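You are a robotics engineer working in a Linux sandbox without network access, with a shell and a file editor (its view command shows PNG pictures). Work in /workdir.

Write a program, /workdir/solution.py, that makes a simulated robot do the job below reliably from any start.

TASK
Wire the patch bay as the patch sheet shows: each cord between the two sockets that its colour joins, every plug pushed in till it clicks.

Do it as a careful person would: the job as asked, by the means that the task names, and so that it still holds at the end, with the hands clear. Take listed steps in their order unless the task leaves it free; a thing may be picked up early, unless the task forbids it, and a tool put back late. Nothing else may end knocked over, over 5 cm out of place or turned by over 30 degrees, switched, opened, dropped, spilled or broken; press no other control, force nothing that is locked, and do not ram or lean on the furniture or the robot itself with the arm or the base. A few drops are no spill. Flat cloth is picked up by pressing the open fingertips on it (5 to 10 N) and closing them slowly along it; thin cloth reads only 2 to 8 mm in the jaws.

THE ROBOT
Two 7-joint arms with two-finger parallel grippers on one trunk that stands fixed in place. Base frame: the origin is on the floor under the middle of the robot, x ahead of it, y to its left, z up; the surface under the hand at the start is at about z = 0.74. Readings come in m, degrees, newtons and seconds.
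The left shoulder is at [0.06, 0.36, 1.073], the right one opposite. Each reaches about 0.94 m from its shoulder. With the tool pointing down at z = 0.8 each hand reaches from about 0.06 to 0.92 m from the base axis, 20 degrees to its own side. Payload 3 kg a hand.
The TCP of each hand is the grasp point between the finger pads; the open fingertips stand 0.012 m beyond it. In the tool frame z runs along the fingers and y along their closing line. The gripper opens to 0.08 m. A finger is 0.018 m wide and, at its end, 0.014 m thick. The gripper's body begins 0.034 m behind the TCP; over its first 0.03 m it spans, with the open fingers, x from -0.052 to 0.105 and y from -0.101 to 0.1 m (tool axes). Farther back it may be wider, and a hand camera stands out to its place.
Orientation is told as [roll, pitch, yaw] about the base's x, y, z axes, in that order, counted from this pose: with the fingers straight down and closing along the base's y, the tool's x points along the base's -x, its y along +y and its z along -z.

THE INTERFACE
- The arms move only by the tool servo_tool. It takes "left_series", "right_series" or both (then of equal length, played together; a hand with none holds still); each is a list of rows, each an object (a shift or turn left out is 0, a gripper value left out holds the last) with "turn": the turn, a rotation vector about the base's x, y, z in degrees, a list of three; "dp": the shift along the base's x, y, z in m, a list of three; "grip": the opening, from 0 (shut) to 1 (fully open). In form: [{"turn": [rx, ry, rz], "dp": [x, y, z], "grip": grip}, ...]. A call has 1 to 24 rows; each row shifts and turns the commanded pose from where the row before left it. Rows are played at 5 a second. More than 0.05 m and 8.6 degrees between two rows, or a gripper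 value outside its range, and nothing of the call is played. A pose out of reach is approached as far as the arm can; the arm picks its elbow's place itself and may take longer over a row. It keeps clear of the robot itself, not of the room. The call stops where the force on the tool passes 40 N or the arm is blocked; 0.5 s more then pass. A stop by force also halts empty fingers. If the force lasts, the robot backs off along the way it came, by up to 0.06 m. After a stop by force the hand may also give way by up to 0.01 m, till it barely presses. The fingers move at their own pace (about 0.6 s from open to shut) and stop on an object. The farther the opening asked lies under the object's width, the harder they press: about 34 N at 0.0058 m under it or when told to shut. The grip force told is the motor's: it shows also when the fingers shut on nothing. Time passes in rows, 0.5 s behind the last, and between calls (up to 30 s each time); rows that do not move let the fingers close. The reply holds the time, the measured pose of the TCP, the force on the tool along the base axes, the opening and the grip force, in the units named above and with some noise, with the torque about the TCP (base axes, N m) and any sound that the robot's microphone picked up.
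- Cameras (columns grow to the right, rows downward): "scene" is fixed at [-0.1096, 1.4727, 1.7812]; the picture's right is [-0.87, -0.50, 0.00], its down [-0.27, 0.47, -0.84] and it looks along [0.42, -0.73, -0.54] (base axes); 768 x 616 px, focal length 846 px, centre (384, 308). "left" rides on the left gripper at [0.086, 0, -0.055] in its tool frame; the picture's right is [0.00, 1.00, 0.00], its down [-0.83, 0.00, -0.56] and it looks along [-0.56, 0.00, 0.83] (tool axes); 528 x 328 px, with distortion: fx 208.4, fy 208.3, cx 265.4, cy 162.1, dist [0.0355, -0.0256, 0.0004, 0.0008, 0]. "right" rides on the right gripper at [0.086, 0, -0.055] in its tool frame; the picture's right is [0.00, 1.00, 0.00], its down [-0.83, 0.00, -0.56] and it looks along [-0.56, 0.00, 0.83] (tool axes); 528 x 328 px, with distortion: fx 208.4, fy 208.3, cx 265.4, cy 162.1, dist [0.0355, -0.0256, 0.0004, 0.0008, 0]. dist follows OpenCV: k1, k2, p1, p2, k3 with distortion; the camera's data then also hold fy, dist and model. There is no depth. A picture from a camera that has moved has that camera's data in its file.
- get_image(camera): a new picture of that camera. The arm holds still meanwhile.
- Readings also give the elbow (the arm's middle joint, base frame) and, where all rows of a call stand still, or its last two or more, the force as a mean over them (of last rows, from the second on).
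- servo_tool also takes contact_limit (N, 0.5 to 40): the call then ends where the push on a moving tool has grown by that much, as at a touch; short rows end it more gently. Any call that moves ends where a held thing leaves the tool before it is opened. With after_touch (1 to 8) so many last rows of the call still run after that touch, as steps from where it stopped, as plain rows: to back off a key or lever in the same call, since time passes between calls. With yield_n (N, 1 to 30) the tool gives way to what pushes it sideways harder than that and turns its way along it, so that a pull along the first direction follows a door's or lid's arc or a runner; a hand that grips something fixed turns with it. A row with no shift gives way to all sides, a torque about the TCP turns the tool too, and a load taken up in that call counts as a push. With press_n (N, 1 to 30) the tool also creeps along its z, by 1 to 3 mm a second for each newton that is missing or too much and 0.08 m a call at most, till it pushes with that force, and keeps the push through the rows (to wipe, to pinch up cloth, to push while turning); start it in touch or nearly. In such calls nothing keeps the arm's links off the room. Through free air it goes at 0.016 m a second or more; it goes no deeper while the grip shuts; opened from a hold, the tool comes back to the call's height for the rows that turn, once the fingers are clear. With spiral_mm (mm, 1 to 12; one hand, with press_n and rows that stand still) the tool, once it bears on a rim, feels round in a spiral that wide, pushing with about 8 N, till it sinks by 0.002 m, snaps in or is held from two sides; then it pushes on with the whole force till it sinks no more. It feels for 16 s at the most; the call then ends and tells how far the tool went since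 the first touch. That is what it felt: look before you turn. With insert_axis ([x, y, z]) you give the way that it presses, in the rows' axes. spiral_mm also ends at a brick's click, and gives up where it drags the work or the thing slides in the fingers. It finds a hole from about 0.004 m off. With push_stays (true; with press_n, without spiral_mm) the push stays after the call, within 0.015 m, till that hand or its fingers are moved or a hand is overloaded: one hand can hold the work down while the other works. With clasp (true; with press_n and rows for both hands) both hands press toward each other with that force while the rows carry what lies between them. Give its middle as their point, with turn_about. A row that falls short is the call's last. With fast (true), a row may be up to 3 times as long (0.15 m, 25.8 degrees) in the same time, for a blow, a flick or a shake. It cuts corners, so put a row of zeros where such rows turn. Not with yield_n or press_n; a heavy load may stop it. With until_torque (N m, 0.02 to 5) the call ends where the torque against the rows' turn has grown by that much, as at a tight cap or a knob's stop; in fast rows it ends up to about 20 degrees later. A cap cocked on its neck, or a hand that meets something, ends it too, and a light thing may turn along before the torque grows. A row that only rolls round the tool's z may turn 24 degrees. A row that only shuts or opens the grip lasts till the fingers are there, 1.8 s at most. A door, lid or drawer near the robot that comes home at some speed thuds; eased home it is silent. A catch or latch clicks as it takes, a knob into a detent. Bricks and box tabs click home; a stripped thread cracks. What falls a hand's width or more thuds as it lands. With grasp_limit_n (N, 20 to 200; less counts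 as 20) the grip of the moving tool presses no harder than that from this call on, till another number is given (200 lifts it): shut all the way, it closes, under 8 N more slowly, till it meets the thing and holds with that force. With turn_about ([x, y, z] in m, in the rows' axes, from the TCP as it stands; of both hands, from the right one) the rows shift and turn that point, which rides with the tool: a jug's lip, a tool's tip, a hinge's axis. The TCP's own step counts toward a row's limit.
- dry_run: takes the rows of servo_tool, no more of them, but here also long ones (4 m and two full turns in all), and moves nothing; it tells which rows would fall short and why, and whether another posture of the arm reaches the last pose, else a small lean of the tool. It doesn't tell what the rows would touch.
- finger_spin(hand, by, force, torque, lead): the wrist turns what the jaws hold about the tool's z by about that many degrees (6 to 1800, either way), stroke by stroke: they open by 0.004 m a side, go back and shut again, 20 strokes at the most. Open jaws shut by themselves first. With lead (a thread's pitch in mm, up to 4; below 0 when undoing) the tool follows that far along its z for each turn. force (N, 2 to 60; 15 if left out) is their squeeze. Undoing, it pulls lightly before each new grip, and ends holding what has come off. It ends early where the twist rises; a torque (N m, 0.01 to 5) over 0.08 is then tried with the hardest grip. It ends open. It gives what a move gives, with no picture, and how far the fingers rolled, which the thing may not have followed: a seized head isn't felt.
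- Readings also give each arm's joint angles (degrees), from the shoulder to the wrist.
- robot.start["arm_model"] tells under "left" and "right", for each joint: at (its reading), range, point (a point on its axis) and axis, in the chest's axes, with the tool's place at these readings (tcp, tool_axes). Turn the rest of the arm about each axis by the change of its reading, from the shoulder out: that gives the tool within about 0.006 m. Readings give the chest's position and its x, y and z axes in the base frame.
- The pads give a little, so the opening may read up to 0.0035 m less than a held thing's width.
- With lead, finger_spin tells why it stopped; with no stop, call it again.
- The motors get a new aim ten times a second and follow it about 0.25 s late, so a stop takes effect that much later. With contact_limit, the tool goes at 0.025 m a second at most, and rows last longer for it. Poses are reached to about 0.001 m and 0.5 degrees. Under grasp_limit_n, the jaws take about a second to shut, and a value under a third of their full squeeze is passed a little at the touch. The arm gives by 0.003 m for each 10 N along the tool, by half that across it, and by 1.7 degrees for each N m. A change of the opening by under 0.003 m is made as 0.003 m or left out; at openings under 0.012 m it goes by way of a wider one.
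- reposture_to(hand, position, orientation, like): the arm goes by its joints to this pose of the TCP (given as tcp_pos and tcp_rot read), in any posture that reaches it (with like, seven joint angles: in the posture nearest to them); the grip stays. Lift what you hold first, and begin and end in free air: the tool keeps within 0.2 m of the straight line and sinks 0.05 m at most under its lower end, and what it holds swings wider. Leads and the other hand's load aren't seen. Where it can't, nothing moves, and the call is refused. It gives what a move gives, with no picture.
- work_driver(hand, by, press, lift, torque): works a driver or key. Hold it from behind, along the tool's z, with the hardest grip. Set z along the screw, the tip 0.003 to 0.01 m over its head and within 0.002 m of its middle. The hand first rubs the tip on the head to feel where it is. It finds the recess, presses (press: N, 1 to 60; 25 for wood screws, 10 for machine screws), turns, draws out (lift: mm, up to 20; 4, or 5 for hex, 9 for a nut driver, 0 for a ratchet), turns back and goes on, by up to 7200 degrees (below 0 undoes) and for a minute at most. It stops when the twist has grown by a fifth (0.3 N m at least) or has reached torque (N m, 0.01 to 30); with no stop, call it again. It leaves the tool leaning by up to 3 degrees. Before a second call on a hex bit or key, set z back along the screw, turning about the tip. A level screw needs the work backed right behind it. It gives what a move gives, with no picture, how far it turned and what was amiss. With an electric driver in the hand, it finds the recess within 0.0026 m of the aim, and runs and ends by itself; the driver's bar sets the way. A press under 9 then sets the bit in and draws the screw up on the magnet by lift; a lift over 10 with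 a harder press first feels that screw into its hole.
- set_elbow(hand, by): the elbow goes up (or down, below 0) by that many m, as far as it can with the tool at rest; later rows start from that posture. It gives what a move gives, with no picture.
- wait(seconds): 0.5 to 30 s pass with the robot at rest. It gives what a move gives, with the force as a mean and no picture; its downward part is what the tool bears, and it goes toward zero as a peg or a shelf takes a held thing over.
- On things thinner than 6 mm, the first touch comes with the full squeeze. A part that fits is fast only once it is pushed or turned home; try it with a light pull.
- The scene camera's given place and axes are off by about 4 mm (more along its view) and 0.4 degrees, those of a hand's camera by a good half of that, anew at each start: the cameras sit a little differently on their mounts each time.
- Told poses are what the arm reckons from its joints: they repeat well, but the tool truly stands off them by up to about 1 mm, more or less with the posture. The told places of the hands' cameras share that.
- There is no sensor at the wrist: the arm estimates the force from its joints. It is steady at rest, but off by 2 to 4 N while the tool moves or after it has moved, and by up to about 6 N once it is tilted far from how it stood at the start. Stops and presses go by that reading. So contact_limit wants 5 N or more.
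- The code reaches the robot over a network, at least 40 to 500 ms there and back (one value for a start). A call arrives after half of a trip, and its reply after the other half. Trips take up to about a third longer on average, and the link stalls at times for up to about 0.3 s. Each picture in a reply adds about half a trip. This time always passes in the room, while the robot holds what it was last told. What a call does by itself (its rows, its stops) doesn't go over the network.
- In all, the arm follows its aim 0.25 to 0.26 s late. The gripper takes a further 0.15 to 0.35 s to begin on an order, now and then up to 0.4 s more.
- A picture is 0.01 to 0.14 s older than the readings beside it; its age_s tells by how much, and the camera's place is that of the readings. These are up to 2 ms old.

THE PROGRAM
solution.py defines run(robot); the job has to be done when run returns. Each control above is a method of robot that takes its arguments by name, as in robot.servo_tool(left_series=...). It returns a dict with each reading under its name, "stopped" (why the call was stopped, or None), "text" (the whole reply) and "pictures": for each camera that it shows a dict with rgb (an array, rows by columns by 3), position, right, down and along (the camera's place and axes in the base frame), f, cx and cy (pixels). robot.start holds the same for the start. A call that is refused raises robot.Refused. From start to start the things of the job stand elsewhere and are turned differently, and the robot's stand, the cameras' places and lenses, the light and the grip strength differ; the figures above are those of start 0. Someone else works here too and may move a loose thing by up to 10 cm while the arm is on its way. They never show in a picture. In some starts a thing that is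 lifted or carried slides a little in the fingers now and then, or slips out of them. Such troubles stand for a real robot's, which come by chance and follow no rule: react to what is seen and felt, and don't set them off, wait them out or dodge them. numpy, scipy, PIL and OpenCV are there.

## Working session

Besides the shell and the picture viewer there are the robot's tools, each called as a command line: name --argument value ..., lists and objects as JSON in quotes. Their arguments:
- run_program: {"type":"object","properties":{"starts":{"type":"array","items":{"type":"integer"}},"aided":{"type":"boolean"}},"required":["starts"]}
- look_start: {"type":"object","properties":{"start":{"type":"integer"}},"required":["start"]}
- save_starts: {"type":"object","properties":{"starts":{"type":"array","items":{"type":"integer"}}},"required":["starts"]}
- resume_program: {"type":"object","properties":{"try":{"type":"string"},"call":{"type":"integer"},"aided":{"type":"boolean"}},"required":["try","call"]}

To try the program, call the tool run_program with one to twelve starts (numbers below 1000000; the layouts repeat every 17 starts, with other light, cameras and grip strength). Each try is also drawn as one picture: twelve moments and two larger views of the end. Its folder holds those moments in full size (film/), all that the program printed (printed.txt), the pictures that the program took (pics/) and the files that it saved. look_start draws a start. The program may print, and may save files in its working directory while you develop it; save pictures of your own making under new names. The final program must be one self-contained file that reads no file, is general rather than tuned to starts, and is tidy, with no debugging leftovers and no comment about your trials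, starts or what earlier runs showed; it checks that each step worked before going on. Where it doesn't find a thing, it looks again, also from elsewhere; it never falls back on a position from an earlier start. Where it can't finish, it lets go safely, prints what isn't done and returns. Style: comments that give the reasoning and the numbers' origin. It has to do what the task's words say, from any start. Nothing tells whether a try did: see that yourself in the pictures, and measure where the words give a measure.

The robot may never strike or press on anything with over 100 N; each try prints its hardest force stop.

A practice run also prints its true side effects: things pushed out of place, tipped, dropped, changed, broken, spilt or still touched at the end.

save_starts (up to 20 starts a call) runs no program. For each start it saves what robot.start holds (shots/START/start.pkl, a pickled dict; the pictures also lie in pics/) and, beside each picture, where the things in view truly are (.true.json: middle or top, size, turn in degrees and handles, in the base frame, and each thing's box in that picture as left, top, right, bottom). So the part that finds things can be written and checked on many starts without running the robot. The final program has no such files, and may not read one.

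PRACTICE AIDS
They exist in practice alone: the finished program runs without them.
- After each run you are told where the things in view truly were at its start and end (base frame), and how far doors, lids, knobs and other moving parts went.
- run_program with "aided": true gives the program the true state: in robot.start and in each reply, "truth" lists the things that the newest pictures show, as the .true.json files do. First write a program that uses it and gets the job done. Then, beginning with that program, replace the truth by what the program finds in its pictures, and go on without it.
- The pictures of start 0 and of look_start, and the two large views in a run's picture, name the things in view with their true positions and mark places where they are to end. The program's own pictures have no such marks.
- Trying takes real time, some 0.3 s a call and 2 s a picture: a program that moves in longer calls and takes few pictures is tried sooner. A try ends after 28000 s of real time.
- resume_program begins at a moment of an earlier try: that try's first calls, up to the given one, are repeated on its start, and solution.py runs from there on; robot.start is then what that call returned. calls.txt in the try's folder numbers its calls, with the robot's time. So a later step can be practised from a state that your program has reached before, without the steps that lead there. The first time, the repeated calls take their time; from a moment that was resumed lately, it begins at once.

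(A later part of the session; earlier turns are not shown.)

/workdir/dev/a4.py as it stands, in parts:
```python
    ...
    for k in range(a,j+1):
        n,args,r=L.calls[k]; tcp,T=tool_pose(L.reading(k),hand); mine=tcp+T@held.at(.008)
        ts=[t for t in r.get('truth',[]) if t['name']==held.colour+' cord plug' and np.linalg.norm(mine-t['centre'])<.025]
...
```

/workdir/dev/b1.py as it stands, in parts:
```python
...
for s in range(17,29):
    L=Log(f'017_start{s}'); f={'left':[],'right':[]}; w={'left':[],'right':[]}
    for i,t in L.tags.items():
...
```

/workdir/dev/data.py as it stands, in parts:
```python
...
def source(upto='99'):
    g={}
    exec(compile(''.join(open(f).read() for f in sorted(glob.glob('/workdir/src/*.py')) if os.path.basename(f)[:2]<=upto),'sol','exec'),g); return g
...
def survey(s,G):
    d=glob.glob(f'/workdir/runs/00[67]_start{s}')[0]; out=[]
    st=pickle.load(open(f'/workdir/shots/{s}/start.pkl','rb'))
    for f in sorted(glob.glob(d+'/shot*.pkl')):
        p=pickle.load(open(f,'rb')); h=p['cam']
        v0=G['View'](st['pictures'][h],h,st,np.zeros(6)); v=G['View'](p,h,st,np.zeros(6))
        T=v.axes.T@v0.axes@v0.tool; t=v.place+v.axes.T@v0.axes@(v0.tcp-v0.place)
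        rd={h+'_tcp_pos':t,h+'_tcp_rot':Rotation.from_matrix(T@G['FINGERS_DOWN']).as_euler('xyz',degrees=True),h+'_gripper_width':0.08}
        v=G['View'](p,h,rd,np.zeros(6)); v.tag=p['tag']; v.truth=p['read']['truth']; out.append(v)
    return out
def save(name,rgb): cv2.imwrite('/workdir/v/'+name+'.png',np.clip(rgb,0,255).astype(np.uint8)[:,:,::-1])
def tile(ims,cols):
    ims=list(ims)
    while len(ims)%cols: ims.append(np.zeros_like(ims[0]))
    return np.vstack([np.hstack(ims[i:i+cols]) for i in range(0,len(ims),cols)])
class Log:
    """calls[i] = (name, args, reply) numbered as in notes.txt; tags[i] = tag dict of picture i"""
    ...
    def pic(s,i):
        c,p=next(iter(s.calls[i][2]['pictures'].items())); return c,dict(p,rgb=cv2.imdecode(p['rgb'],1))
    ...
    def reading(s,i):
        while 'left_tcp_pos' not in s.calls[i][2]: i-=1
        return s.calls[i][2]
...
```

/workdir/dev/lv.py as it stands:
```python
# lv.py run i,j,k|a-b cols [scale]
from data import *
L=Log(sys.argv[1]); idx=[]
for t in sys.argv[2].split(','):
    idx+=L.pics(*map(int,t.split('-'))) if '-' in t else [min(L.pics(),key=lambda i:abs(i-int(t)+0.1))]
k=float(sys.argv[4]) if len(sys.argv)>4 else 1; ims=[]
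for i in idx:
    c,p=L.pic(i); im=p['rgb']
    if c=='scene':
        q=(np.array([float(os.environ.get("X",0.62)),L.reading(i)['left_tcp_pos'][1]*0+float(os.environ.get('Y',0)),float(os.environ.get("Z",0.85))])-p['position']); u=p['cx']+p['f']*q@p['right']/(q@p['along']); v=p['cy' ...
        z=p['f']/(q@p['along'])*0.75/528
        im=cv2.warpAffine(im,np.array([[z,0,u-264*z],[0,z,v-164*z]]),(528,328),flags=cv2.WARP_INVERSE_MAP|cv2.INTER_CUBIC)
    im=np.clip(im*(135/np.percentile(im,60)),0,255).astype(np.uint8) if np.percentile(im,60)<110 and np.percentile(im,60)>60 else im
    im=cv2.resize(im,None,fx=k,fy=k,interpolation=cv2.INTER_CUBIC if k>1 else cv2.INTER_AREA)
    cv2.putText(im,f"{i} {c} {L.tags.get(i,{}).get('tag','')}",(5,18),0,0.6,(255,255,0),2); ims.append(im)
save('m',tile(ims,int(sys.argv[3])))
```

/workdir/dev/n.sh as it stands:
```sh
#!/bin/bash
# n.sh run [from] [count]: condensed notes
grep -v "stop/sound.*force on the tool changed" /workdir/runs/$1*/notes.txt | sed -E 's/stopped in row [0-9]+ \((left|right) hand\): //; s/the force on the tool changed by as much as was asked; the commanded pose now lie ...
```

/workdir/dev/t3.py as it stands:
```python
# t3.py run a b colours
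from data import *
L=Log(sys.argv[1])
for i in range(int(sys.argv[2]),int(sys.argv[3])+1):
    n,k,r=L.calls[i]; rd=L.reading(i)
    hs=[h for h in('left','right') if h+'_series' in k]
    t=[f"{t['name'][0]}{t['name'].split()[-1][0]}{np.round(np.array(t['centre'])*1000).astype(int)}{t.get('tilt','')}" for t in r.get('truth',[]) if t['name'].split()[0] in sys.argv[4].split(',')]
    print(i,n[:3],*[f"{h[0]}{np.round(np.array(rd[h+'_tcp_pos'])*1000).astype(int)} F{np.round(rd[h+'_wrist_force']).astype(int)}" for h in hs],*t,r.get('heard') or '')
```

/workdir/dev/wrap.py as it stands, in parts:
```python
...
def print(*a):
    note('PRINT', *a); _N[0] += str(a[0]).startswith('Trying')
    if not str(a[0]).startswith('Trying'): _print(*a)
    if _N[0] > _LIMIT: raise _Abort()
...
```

View /workdir/v/m.png

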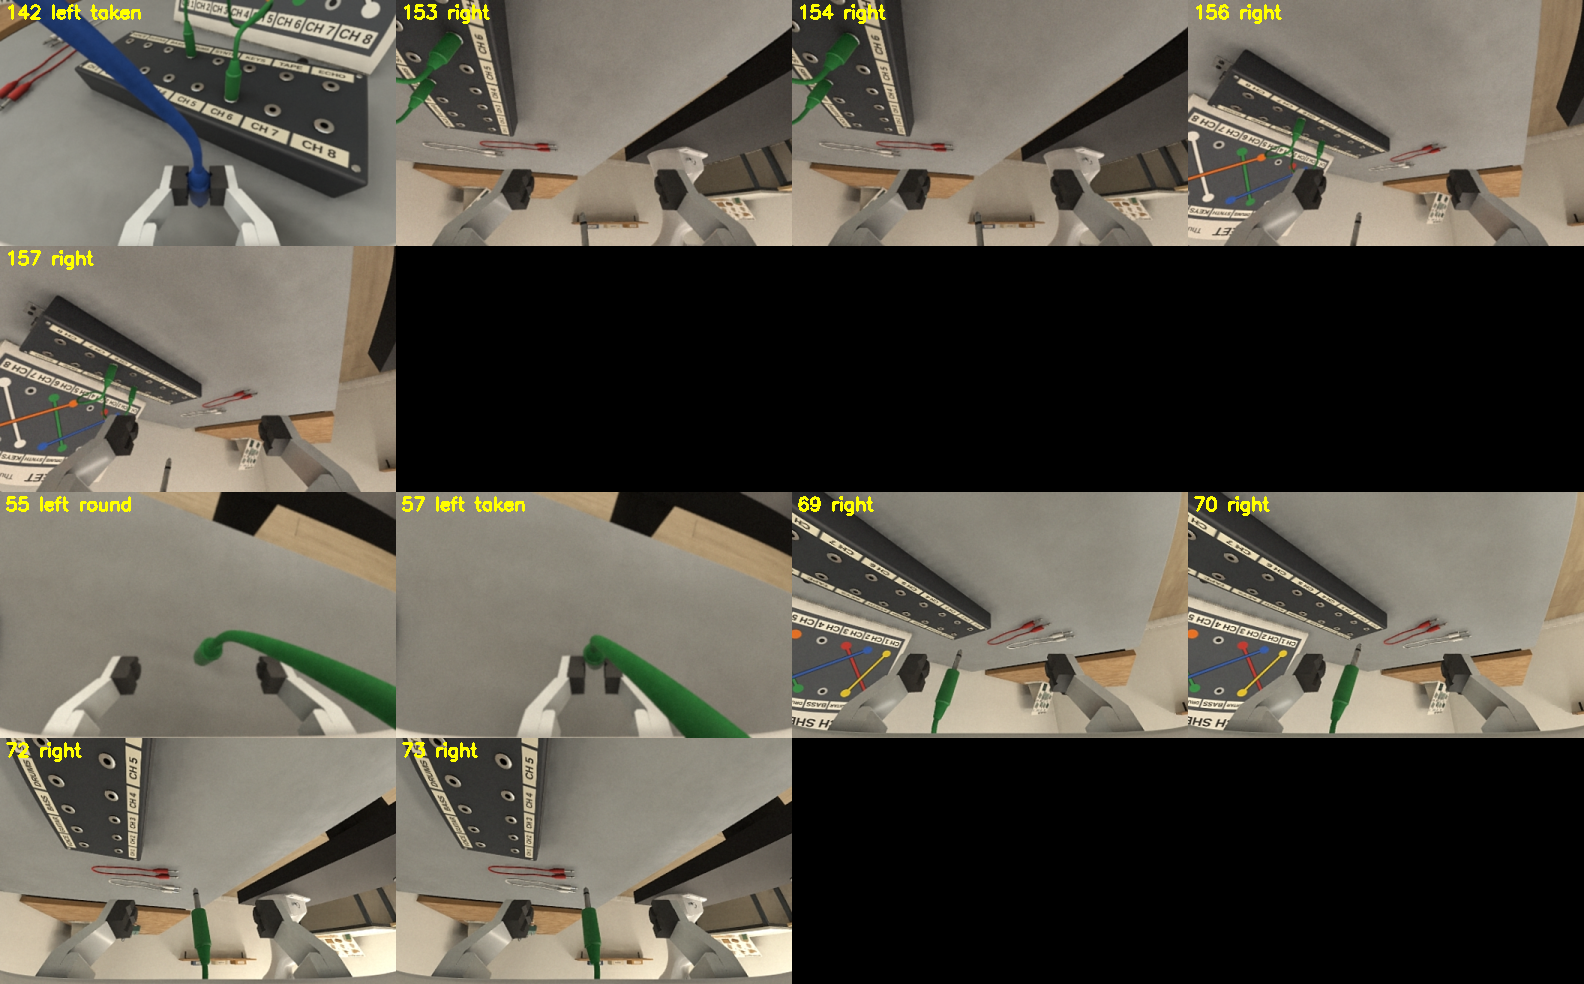

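```bash
cd /workdir; bash dev/n.sh 017_start18 138 34 | cut -c1-250; python dev/t3.py 017_start18 152 182 blue,green | cut -c1-250
```

```text
#139 t305 elbow left .062 [159.9 35.4 -133.9 148.8 25.5 41.7 -173.2] [30.7 -25.1 -4.3 149.5 -16.8 39.5 -142.3] 02
#139 t305 swing left [159.9 35.4 -133.9 148.8 25.5 41.7 -173.2] [30.7 -25.1 -4.3 149.5 -16.8 39.5 -142.3]
#142 t313 plan blue (0, 4) right -67.5 -66 True 2.85
#143 t313   true hover [.800 -.400 -.800] 1 0
#147 t320 peck 0 .012 (-6.1, .4, 9)
#150 t326 grip .013
#151 t326   true taken [-.400 -.300 3.6] 1 1
#152 t335 press 26 SANK [.000 -.001 -.002 1.3 .800 .500] None
#155 t339 grip .013
#156 t339   true taken [-1.9 .100 .100] 0 0
#157 t349 press 30 SANK [.000 0 -.010 -.100 .900 -.900] snap
#159 t354   stop/sound the force on the tool passed its limit at 42 N (the readings are from after the stop) None
#160 t355   stop/sound the force on the tool passed its limit at 43 N (the readings are from after the stop) pop
#161 t359   stop/sound None thud
#162 t361 elbow left .022 [152.8 12.9 -127.6 153.3 5.5 16.4 -158.8] [20.2 -8.1 .665 152.6 -23.0 17.9 -138.1] 0
#162 t361 swing left [152.8 12.9 -127.6 153.3 5.5 16.4 -158.8] [20.2 -8.1 .665 152.6 -23.0 17.9 -138.1]
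#164 t366 plan blue (1, 1) left -158 -58 False 1.72
#165 t366   true hover [-2.1 -.700 1.1] 0 0
#170 t374 peck 0 .0097 (.1, 1.6, 4.8)
#171 t379 press 26 SANK [-.000 0 -.012 0 .500 -.200] snap
#191 t418 examine True ((1, 5)) ((1, 5))
#191 t418 PRINT The green plug has come out again.
#195 t430 short left [.728 .155 .949 38.1 44.8 .600] [.730 .154 .943 37.5 46.0 0] [4.1 71.0 11.2 26.2 23.1 113.6 52.1]
#195 t430 PRINT Trying again: the left hand did not arrive (out of reach).
#201 t443 short left [.728 .155 .949 37.7 44.8 .300] [.730 .154 .943 37.5 46.0 0] [2.5 71.8 17.4 25.6 17.7 113.4 53.0]
#201 t443 PRINT Trying again: the left hand did not arrive (out of reach).
#207 t456 short left [.727 .154 .950 37.5 45.1 .100] [.730 .154 .943 37.5 46.0 0] [-1.3 73.1 32.4 26.2 4.9 112.7 55.7]
#207 t456 PRINT Trying again: the left hand did not arrive (out of reach).
#214 t471 short left [.728 .154 .949 37.7 45.1 0] [.730 .154 .943 37.5 46.0 0] [.800 69.5 20.6 30.6 15.4 111.0 53.0]
#214 t471 PRINT Trying again: the left hand did not arrive (out of reach).
#222 t490 grip .013
#223 t490   true taken [-1.1 -.100 .700] 1 0
#224 t494   stop/sound None pop
#235 t519 hanging (([22.1 10.1 -9.3], [.089 .247 -.964], .629))
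152 ser r[692  70 823] F[-3 -1  2] gc[684  61 913] gp[632  35 795]0 gp[688 121 796]0 bc[621  98 927] bp[492 185 945]37 bp[689  77 806]2 
153 ser r[692  70 823] F[-1 -1  1] gc[684  61 913] gp[632  35 795]0 gp[688 121 796]0 bc[621  99 928] bp[492 185 945]37 bp[688  78 806]0 
154 ser r[690  74 823] F[-1 -2  2] gc[680  65 916] gp[632  35 795]0 gp[688 121 796]0 bc[621  99 928] bp[492 185 945]37 bp[688  78 806]0 
155 ser r[690  74 823] F[-1 -2  2] gc[682  63 914] gp[632  35 796]0 gp[688 121 796]0 bc[621  99 928] bp[492 185 945]37 bp[688  78 806]0 
156 get gc[682  63 914] gp[632  35 796]0 gp[688 121 796]0 bc[621  99 928] bp[492 185 945]37 bp[688  78 806]0 
157 ser r[690  75 812] F[-2 -1  6] gc[684  61 913] gp[632  35 796]0 gp[688 121 796]0 bc[620 101 922] bp[492 185 945]37 bp[688  79 796]1 snap
158 ser r[691  75 811] F[-1 -1  4] gc[686  61 913] gp[632  35 796]0 gp[688 121 796]0 bc[620 101 922] bp[492 185 945]37 bp[688  78 796]1 
159 ser r[686 -22 863] F[-2  2 -6] gc[677  35 910] gp[633  35 796]3 gp[688 120 796]3 bc[616  89 918] bp[493 183 945]37 bp[688  78 796]0 
160 ser r[680 -17 885] F[-1 -2  1] gc[683  37 927] gp[685  14 824]15 gp[688 121 796]1 bc[620 100 922] bp[492 185 945]38 bp[688  78 796]0 pop
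161 ser r[ 359 -548 1150] F[ 0 -1  0] gc[725  11 825] gp[608 -18 792]90 gp[688 121 797]1 bc[619 100 922] bp[492 185 945]37 bp[688  78 796]0 thud
162 set gc[725  11 825] gp[608 -18 792]90 gp[688 121 797]1 bc[619 100 922] bp[492 185 945]37 bp[688  78 796]0 
163 ser l[536 167 854] F[2 2 1] gc[725  11 825] gp[608 -18 792]90 gp[688 121 797]1 bc[635  95 897] bp[540 169 837]0 bp[688  78 796]0 
164 ser l[628 206 854] F[0 3 1] gc[725  11 825] gp[608 -18 792]90 gp[688 121 797]1 bc[684 110 899] bp[632 208 837]0 bp[688  78 796]0 
165 get gc[725  11 825] gp[608 -18 792]90 gp[688 121 797]1 bc[684 110 899] bp[632 208 837]0 bp[688  78 796]0 
166 get gc[725  11 825] gp[608 -18 792]90 gp[688 121 797]1 bc[684 110 899] bp[632 208 837]0 bp[688  78 796]0 
167 ser l[628 207 852] F[1 1 2] gc[725  11 825] gp[608 -18 792]90 gp[688 121 797]1 bc[684 110 898] bp[632 209 835]1 bp[688  78 796]0 
168 ser l[628 205 851] F[1 2 1] gc[725  11 825] gp[608 -18 792]90 gp[688 121 797]1 bc[685 109 898] bp[632 207 834]0 bp[688  78 796]0 
169 ser l[628 206 852] F[1 2 0] gc[725  11 825] gp[608 -18 792]90 gp[688 121 797]1 bc[684 110 898] bp[632 208 835]1 bp[688  78 796]0 
170 ser l[628 205 825] F[0 2 5] gc[725  11 825] gp[608 -18 792]90 gp[688 121 797]1 bc[681 111 889] bp[632 207 808]0 bp[688  78 796]0 
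171 ser l[628 205 813] F[2 0 1] gc[725  11 825] gp[608 -18 792]90 gp[688 121 797]1 bc[679 112 884] bp[632 207 796]1 bp[688  78 796]0 snap
172 ser l[628 205 813] F[2 0 1] gc[725  11 825] gp[608 -18 792]90 gp[688 121 797]1 bc[679 113 884] bp[632 207 796]1 bp[688  78 796]0 
173 ser l[521 160 883] F[2 1 1] gc[725  11 825] gp[608 -18 792]90 gp[688 121 797]1 bc[679 113 884] bp[632 207 796]1 bp[688  78 796]0 
174 ser l[ 521  160 1029] F[0 1 0] gc[725  11 825] gp[608 -18 792]90 gp[688 121 797]1 bc[679 113 884] bp[632 207 796]1 bp[688  78 796]0 
175 ser l[ 359  551 1152] F[ 0 -1  0] gc[725  11 825] gp[608 -18 792]90 gp[688 121 797]1 bc[679 113 884] bp[632 207 796]1 bp[688  78 796]0 
176 rep gc[725  11 825] gp[608 -18 792]90 gp[688 121 797]1 bc[679 113 884] bp[632 207 796]1 bp[688  78 796]0 
177 get gc[725  11 825] gp[608 -18 792]90 gp[688 121 797]1 bc[679 113 884] bp[632 207 796]1 bp[688  78 796]0 
178 ser l[532 210 991] F[1 1 1] gc[725  11 825] gp[608 -18 792]90 gp[688 121 797]1 bc[679 113 884] bp[632 207 796]1 bp[688  78 796]0 
179 get gc[725  11 825] gp[608 -18 792]90 gp[688 121 797]1 bc[679 113 884] bp[632 207 796]1 bp[688  78 796]0 
180 ser l[ 533  210 1029] F[1 0 2] gc[725  11 825] gp[608 -18 792]90 gp[688 121 797]1 bc[679 113 884] bp[632 207 796]1 bp[688  78 796]0 
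181 ser l[ 359  549 1150] F[0 0 1] gc[725  11 825] gp[608 -18 792]90 gp[688 121 797]1 bc[679 113 884] bp[632 207 796]1 bp[688  78 796]0 
182 ser r[532 102 991] F[ 0 -2  1] gc[725  11 825] gp[608 -18 792]90 gp[688 121 797]1 bc[679 113 884] bp[632 207 796]1 bp[688  78 796]0 
```

```bash
cd /workdir; X=0.66 Y=0.05 python dev/lv.py 017_start18 143,144,151,156,165,166 3 1
```

```text
(no output)
```

View /workdir/v/m.png

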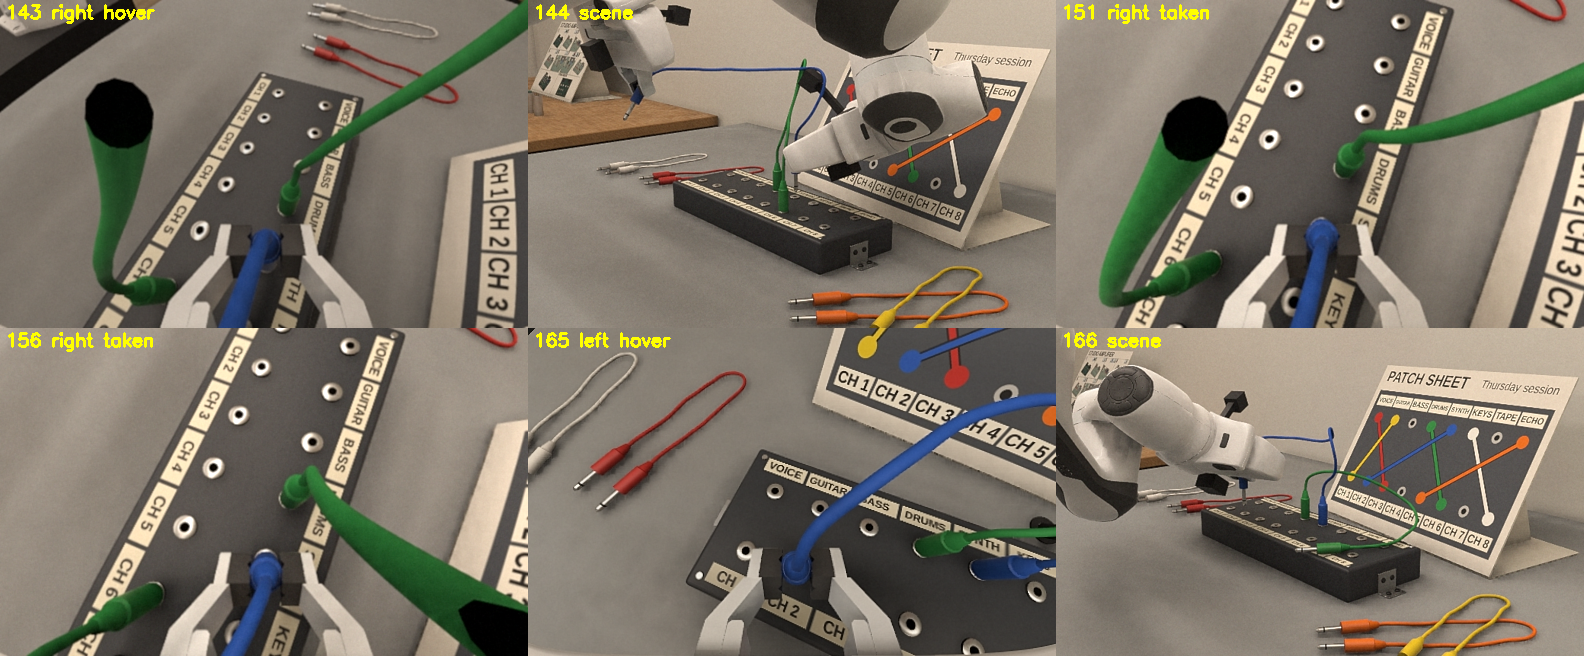

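```bash
cd /workdir; cat > dev/b2.py <<'E'
# pictures: taken after a hanging grasp, with the same hand's hover
from data import *
G=source(); ims=[]
for s in sys.argv[1:]:
    L=Log(f'017_start{s}'); T=sorted(L.tags)
    for a,i in zip(T,T[1:]):
        if L.tags[a]['tag']=='round' and L.tags[i]['tag']=='taken':
            h,p=L.pic(i); r=L.reading(i)
            if r[h+'_gripper_width']<.0115: continue
            nxt=[k for k in T if k>i and L.pic(k)[0]==h][:1]
            pose=G['as_pose'](h,*G['tool_pose'](r,h))
            for k in [i]+[k for k in nxt if L.tags[k]['tag']=='hover']+[None]:
                if len(ims)%2==0 and k!=i: break
                im=np.zeros((164,264,3),np.uint8) if k is None else cv2.resize(L.pic(k)[1]['rgb'],(264,164),interpolation=cv2.INTER_AREA)
                if h=='right': im=im[:,::-1].copy()
                if k: cv2.putText(im,f"{s} #{k} {h[0]} "+(f"y{pose[3]*G['SIDE'][h]:.0f} s{G['slant_of'](G['Plug']('',[0,0,0],L.tags[i]['pin'])):.0f}" if k==i else 'hover'),(3,14),0,.5,(255,255,0),2)
                ims.append(im)
save('m',tile(ims,8)); print(len(ims)//2)
E
python dev/b2.py 17 18 19 20 21
```

```text
33
```

View /workdir/v/m.png

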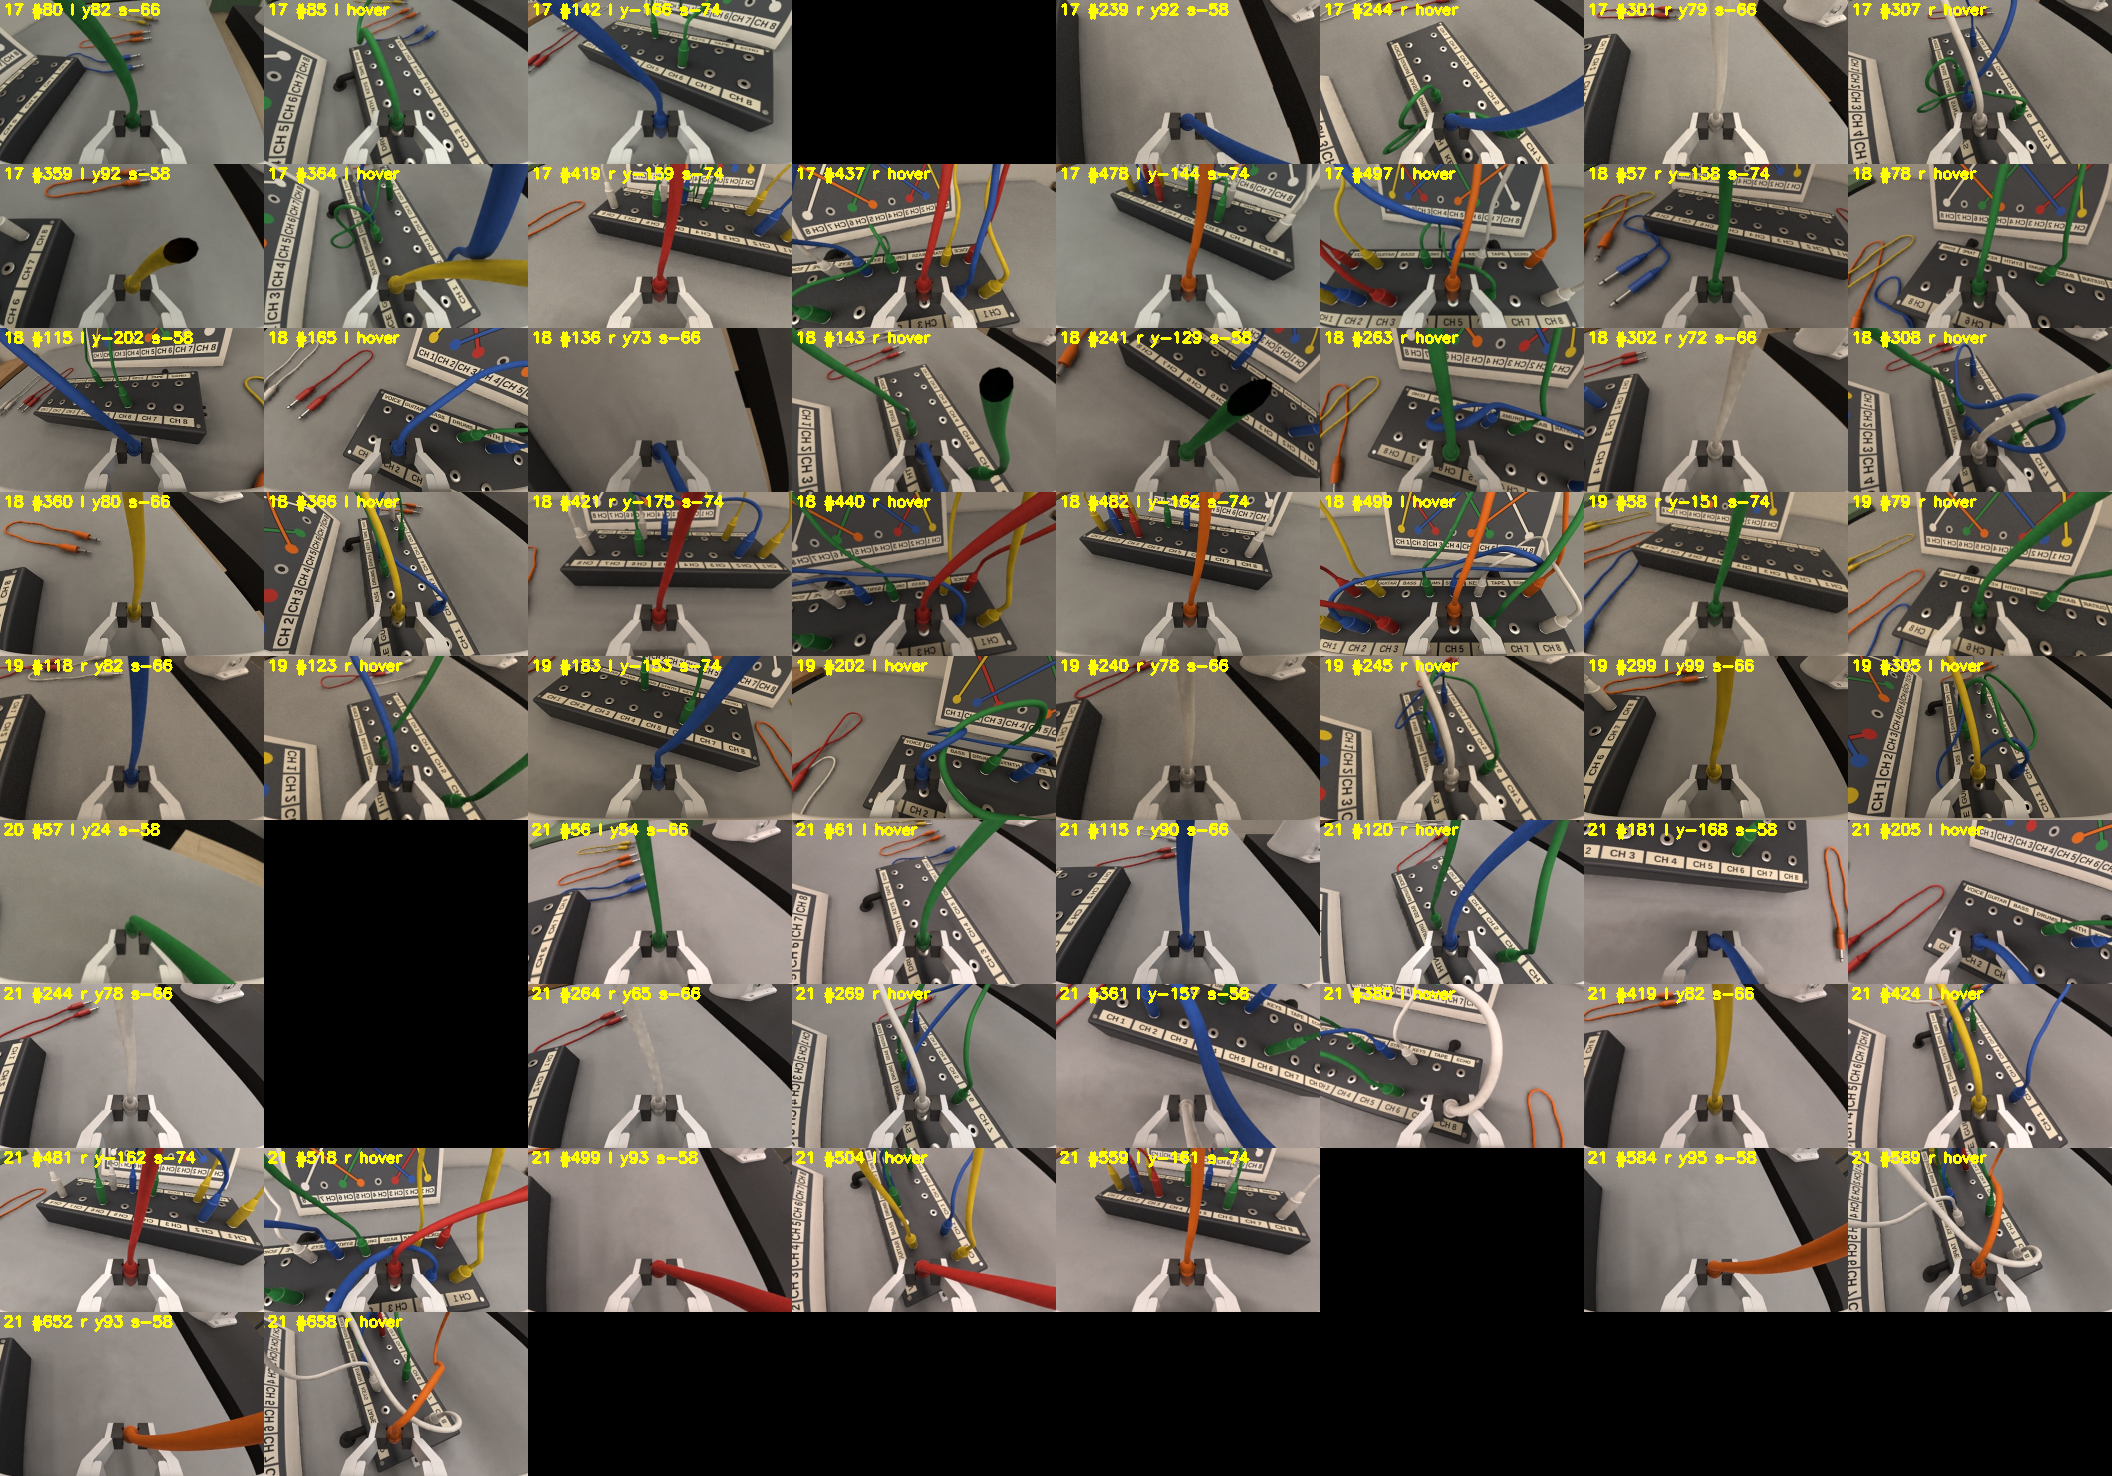

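```bash
cd /workdir; bash dev/n.sh 017_start19 330 24 "true" | cut -c1-200; bash dev/n.sh 017_start24 1 90 "elbow|swing" | cut -c1-200
```

```text
#336 t690 pick red (.888, .865) [.455 .445 .747] left [-209.8 -16.0 0] -74 .021 20.5
#339 t700 close .751 [.597 -.825 0] .71
#341 t703 down [.003 .001 .012 .015 .400 0]
#341 t703 PRINT Trying again: the fingers met something on their way to the red plug.
#352 t719 pick red (.832, .818) [.443 .424 .747] left [-219.5 -24.0 0] -66 .021 21.6
#355 t728 close .79 [.422 -1.2 0] .038
#357 t731 down [.001 0 .012 .118 .200 -.500]
#357 t731 PRINT Trying again: the fingers met something on their way to the red plug.
#368 t754 pick red (.832, .822) [.456 .445 .747] left [-209.9 -24.0 0] -66 .021 21.8
#371 t763 close .784 [1.1 -1.6 0] .697
#373 t766 down [.000 0 .013 .133 .100 .199]
#373 t766 PRINT Trying again: the fingers met something on their way to the red plug.
#384 t784 pick red (.841, .828) [.442 .424 .747] left [-219.5 -24.0 0] -66 .021 25.1
#387 t793 close .806 [.823 -1.5 0] .037
#389 t796 down [.000 0 .012 .361 0 -.100]
#389 t796 PRINT Trying again: the fingers met something on their way to the red plug.
#400 t820 pick red (.85, .828) [.456 .444 .747] left [-28.7 20.0 0] 70 .021 24.5
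#402 t824 close .749 [1.3 -.072 0] .0093
#404 t827 down [.002 0 .011 .081 -.300 -.199]
#404 t827 PRINT Trying again: the fingers met something on their way to the red plug.
#413 t838 pick red (.834, .821) [.455 .444 .747] left [-28.9 40.0 0] 50 .021 29.6
#415 t842 close .762 [1.6 -.031 0] .311
#417 t845 down [.000 0 .013 .039 .200 .100]
#417 t845 PRINT Trying again: the fingers met something on their way to the red plug.
#30 t48 pick green (.717, .623) [.549 .389 .747] left [-180.9 -32.0 0] -58 .028 8.43
#33 t56 close .732 [-2.6 -.446 0] 1.76
#35 t60 down [.000 0 .003 -.027 -.200 0]
#35 t60 PRINT Trying again: the fingers met something on their way to the green plug.
#45 t76 pick green (.707, .639) [.548 .389 .747] left [-180.4 -32.0 0] -58 .028 14.5
#48 t85 close .737 [-2.9 .200 0] 1.09
#50 t89 down [.000 0 .003 -.195 0 .199]
#50 t89 PRINT Trying again: the fingers met something on their way to the green plug.
#60 t106 pick green (.732, .655) [.548 .390 .747] left [-.750 20.0 0] 70 .028 15.9
#62 t110 close .726 [-1.5 -.404 0] 1.24
#64 t114 down [.000 0 .003 -.285 0 0]
#64 t114 PRINT Trying again: the fingers met something on their way to the green plug.
#73 t125 pick green (.718, .641) [.548 .390 .747] left [-.371 0 0] 90 .028 19.3
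#75 t129 close .722 [-.595 -.673 0] .338
#77 t134 down [.000 0 .004 .034 .100 -.099]
#77 t134 PRINT Trying again: the fingers met something on their way to the green plug.
#86 t144 pick green (.684, .621) [.549 .389 .747] left [-181.5 0 0] -90 .028 20.2
#89 t153 close .739 [-5.2 .044 0] 1.48
#91 t158 down [.000 0 .003 -.102 0 .099]
#91 t158 PRINT Trying again: the fingers met something on their way to the green plug.
#101 t173 pick green (.767, .636) [.549 .389 .747] left [-1.7 -20.0 0] 110 .028 23.7
#103 t177 close .71 [-2.7 -.039 0] 1.1
#106 t182 grip .013
#107 t182   true taken [-.100 -.600 .900] 91 90
#118 t203 hanging (([-6.1 -4.3 -10.3], [-.024 .037 -.999], .779))
#118 t203 hanging (([-6.5 -4.7 -10.1], [-.023 .033 -.999], .773))
#118 t203 take right [159.9 72.1 -5.3] -74 .028 1.86
#123 t212   true round [.800 -.300 .100] 3 2
#124 t214 grip .013
#125 t214   true taken [-.200 -.400 .300] 2 2
#141 t247 hanging (([-19.2 18.4 -8.0], [-.147 .075 -.986], .736))
#141 t247 hanging (([-19.3 18.9 -8.0], [-.146 .074 -.986], .719))
#141 t247 take left [88.6 54.9 16.3] -58 .021 2.03
#146 t258   true round [1.0 -.300 .100] 10 9
#147 t260 grip .013
#148 t260   true taken [.100 -.100 1.2] 10 9
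#152 t270 plan green (0, 3) left 67.5 -58 False 1.34
#153 t270   true hover [.200 -.800 1.4] 1 0
#156 t273 peck 0 .025 (-2.6, 2.5, 1.4)
#157 t276 press 9 SANK [-.000 0 -.014 -.700 .700 -.300] None
#160 t281 grip .013
#161 t281   true taken [-.800 .100 .500] 1 0
#162 t287 press 26 SANK [-.001 .002 -.003 -1.6 1.3 -1.9] None
#165 t291 grip .013
#166 t291   true taken [-.900 -.700 -.100] 1 0
#167 t297 press 30 SANK [-.000 0 -.007 .300 .700 .300] snap
#173 t310 plan green (1, 5) right 165 -74 False 1.35
#174 t310   true hover [-1.0 -.300 .300] 2 1
#178 t315 peck 0 .011 (-.7, -1.1, 3.1)
#179 t326 press 26 SANK [-.001 0 -.012 -4.7 1.4 -5.2] snap
#188 t343 pick blue (.779, .728) [.554 -.188 .747] right [174.5 -32.0 0] -58 .028 5
#191 t352 close .812 [-.824 -.958 0] .347
#194 t357 grip .012
#195 t357   true taken [-1.3 .100 -1.1] 90 90
#197 t361   stop/sound the held thing left the tool thud
#197 t361 short right [.562 -.190 .925 173.8 -27.6 .200] [.497 -.045 1.2 -60.0 -22.1 0] [-6.0 23.7 23.3 108.8 1.5 74.9 -156.9]
#197 t361 PRINT Trying again: the right hand did not arrive (the held thing left the tool).
#205 t375 pick blue (.842, .82) [.544 -.192 .747] right [160.2 -24.0 0] -66 .028 3.88
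#208 t384 close .689 [-.228 -1.4 0] .088
#211 t389 grip .013
#212 t389   true taken [-.800 -.200 -.100] 90 90
#214 t392   stop/sound the held thing left the tool thud
#214 t392 short right [.551 -.196 .967 154.0 -18.4 -.200] [.525 -.017 1.2 -30.0 -14.1 0] [-4.5 10.2 19.7 120.5 9.7 64.0 -144.0]
#214 t392 PRINT Trying again: the right hand did not arrive (the held thing left the tool).
#222 t406 pick blue (.819, .81) [.510 -.209 .747] right [143.9 -24.0 0] -66 .028 4.94
#225 t413 close .805 [-3.3 .547 0] .017
#230 t420 grip .013
#231 t420   true taken [-3.8 -.100 -1.1] 83 90
#244 t453 hanging (([2.9 -6.4 -4.1], [.040 -.016 -.999], .748))
#244 t453 hanging (([2.7 -5.5 -3.6], [.031 -.022 -.999], .737))
#244 t453 take left [-158.7 75.6 6.5] -74 .028 2.34
#249 t466   true round [2.2 .800 .300] 2 2
#250 t467 grip .013
#251 t467   true taken [1.5 1.3 .100] 3 3
#254 t474   stop/sound the held thing left the tool None
#254 t474 short right [.562 -.059 1.1 -60.0 20.1 -.100] [.642 -.049 1.1 -60.0 20.0 0] [-6.4 8.9 33.4 110.3 16.8 64.6 79.1]
#254 t474 PRINT Trying again: the right hand did not arrive (the held thing left the tool).
#265 t497 hanging (([-14.5 -7.9 -6.9], [-.211 .183 -.960], .74))
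#265 t497 hanging (([-14.6 -7.7 -7.1], [-.210 .184 -.959], .741))
#265 t497 PRINT Trying again: the blue cord hangs in the hand's way.
#279 t534 hanging (([-9.5 -12.7 -9.0], [-.275 .052 -.959], .758))
#279 t534 hanging (([-8.9 -14.1 -7.9], [-.278 .055 -.958], .777))
#279 t534 PRINT Trying again: the blue cord hangs in the hand's way.
#294 t576 hanging (([-2.7 -18.2 -8.3], [-.269 -.083 -.959], .775))
#294 t576 hanging (([-2.7 -18.1 -8.2], [-.269 -.086 -.959], .794))
#294 t576 PRINT Trying again: the blue cord hangs in the hand's way.
#309 t614 hanging (([-15.6 -6.5 -12.6], [-.217 .165 -.962], .729))
#309 t614 hanging (([-15.5 -7.1 -12.3], [-.215 .170 -.961], .735))
#309 t614 PRINT Trying again: the blue cord hangs in the hand's way.
#322 t641 pick blue (.69, .672) [.395 .098 .747] left [-160.6 -16.0 0] -74 .028 5.74
```

```bash
cd /workdir; python dev/lv.py 017_start19 335,339,355,402 2 1.5; cp v/m.png v/m1.png;  python dev/lv.py 017_start24 29,33,62,103,264,265 2 1.5; python -c "
import cv2,numpy as np
cv2.imwrite('/workdir/v/m.png',np.vstack([cv2.imread('/workdir/v/m1.png'),cv2.imread('/workdir/v/m.png')]))"; python dev/t3.py 017_start19 339 342 red,white | cut -c1-250;  python dev/t3.py 017_start24 33 36 green | cut -c1-250; bash dev/n.sh 017_start19 420 24 "true" | cut -c1-200
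```

```text
339 get rc[546 368 743] rp[436 429 747]90 rp[450 449 747]90 wc[613 -43 916] wp[638 -15 796]0 wp[ 582 -101  796]1 
340 ser l[464 440 775] F[0 2 2] rc[546 368 743] rp[436 429 747]90 rp[450 449 747]90 wc[613 -43 916] wp[638 -15 796]0 wp[ 582 -101  796]1 
341 ser l[468 441 767] F[2 3 1] rc[547 368 743] rp[437 430 747]90 rp[450 449 747]90 wc[613 -43 916] wp[638 -15 796]0 wp[ 582 -101  796]1 
342 ser l[468 441 767] F[2 2 1] rc[546 368 743] rp[436 429 747]90 rp[450 449 747]90 wc[613 -43 916] wp[638 -15 796]0 wp[ 582 -101  796]1 
33 get gc[663 370 743] gp[537 348 747]89 gp[537 389 748]91 
34 ser l[556 389 775] F[-2  3  2] gc[663 370 743] gp[537 348 747]89 gp[537 389 748]91 
35 ser l[556 389 759] F[-4 -1  3] gc[663 370 743] gp[537 348 747]89 gp[537 389 748]91 
36 ser l[556 389 759] F[-3 -1  4] gc[663 370 743] gp[537 348 747]89 gp[537 389 748]91 
#426 t856 pick red (.83, .819) [.442 .425 .747] left [-40.8 20.0 0] 70 .021 29.7
#428 t860 close .749 [1.2 -.297 0] .2
#430 t864 down [.000 0 .012 -.263 -.300 0]
#430 t864 PRINT Trying again: the fingers met something on their way to the red plug.
#439 t874 pick red (.825, .818) [.455 .443 .747] left [-208.3 -16.0 0] -74 .021 33.1
#442 t884 close .743 [.397 -.715 0] .597
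#444 t887 down [.001 0 .012 .158 .100 .099]
#444 t887 PRINT Trying again: the fingers met something on their way to the red plug.
#455 t903 pick red (.825, .811) [.442 .424 .747] left [-40.7 40.0 0] 50 .021 31.8
#457 t907 close .754 [.679 .167 0] .913
#459 t910 down [.000 0 .013 .196 .100 0]
#459 t910 PRINT Trying again: the fingers met something on their way to the red plug.
#468 t920 pick red (.841, .815) [.455 .443 .747] left [-28.8 20.0 0] 70 .021 37.4
#470 t923 close .738 [.938 -.254 0] .594
#472 t926 down [.000 0 .013 -.110 -.200 -.199]
#472 t926 PRINT Trying again: the fingers met something on their way to the red plug.
#481 t938 pick red (.823, .81) [.455 .444 .747] left [-29.1 0 0] 90 .021 38.3
#483 t942 close .688 [.784 -.170 0] .603
#485 t946 down [.000 0 .013 .177 -.200 0]
#485 t946 PRINT Trying again: the fingers met something on their way to the red plug.
#494 t955 pick red (.826, .809) [.442 .425 .747] left [-41.0 0 0] 90 .021 38.2
#496 t960 close .747 [-.219 .494 0] .568
#499 t964 down [.000 0 .013 .308 .200 .100]
#499 t964 PRINT Trying again: the fingers met something on their way to the red plug.
```

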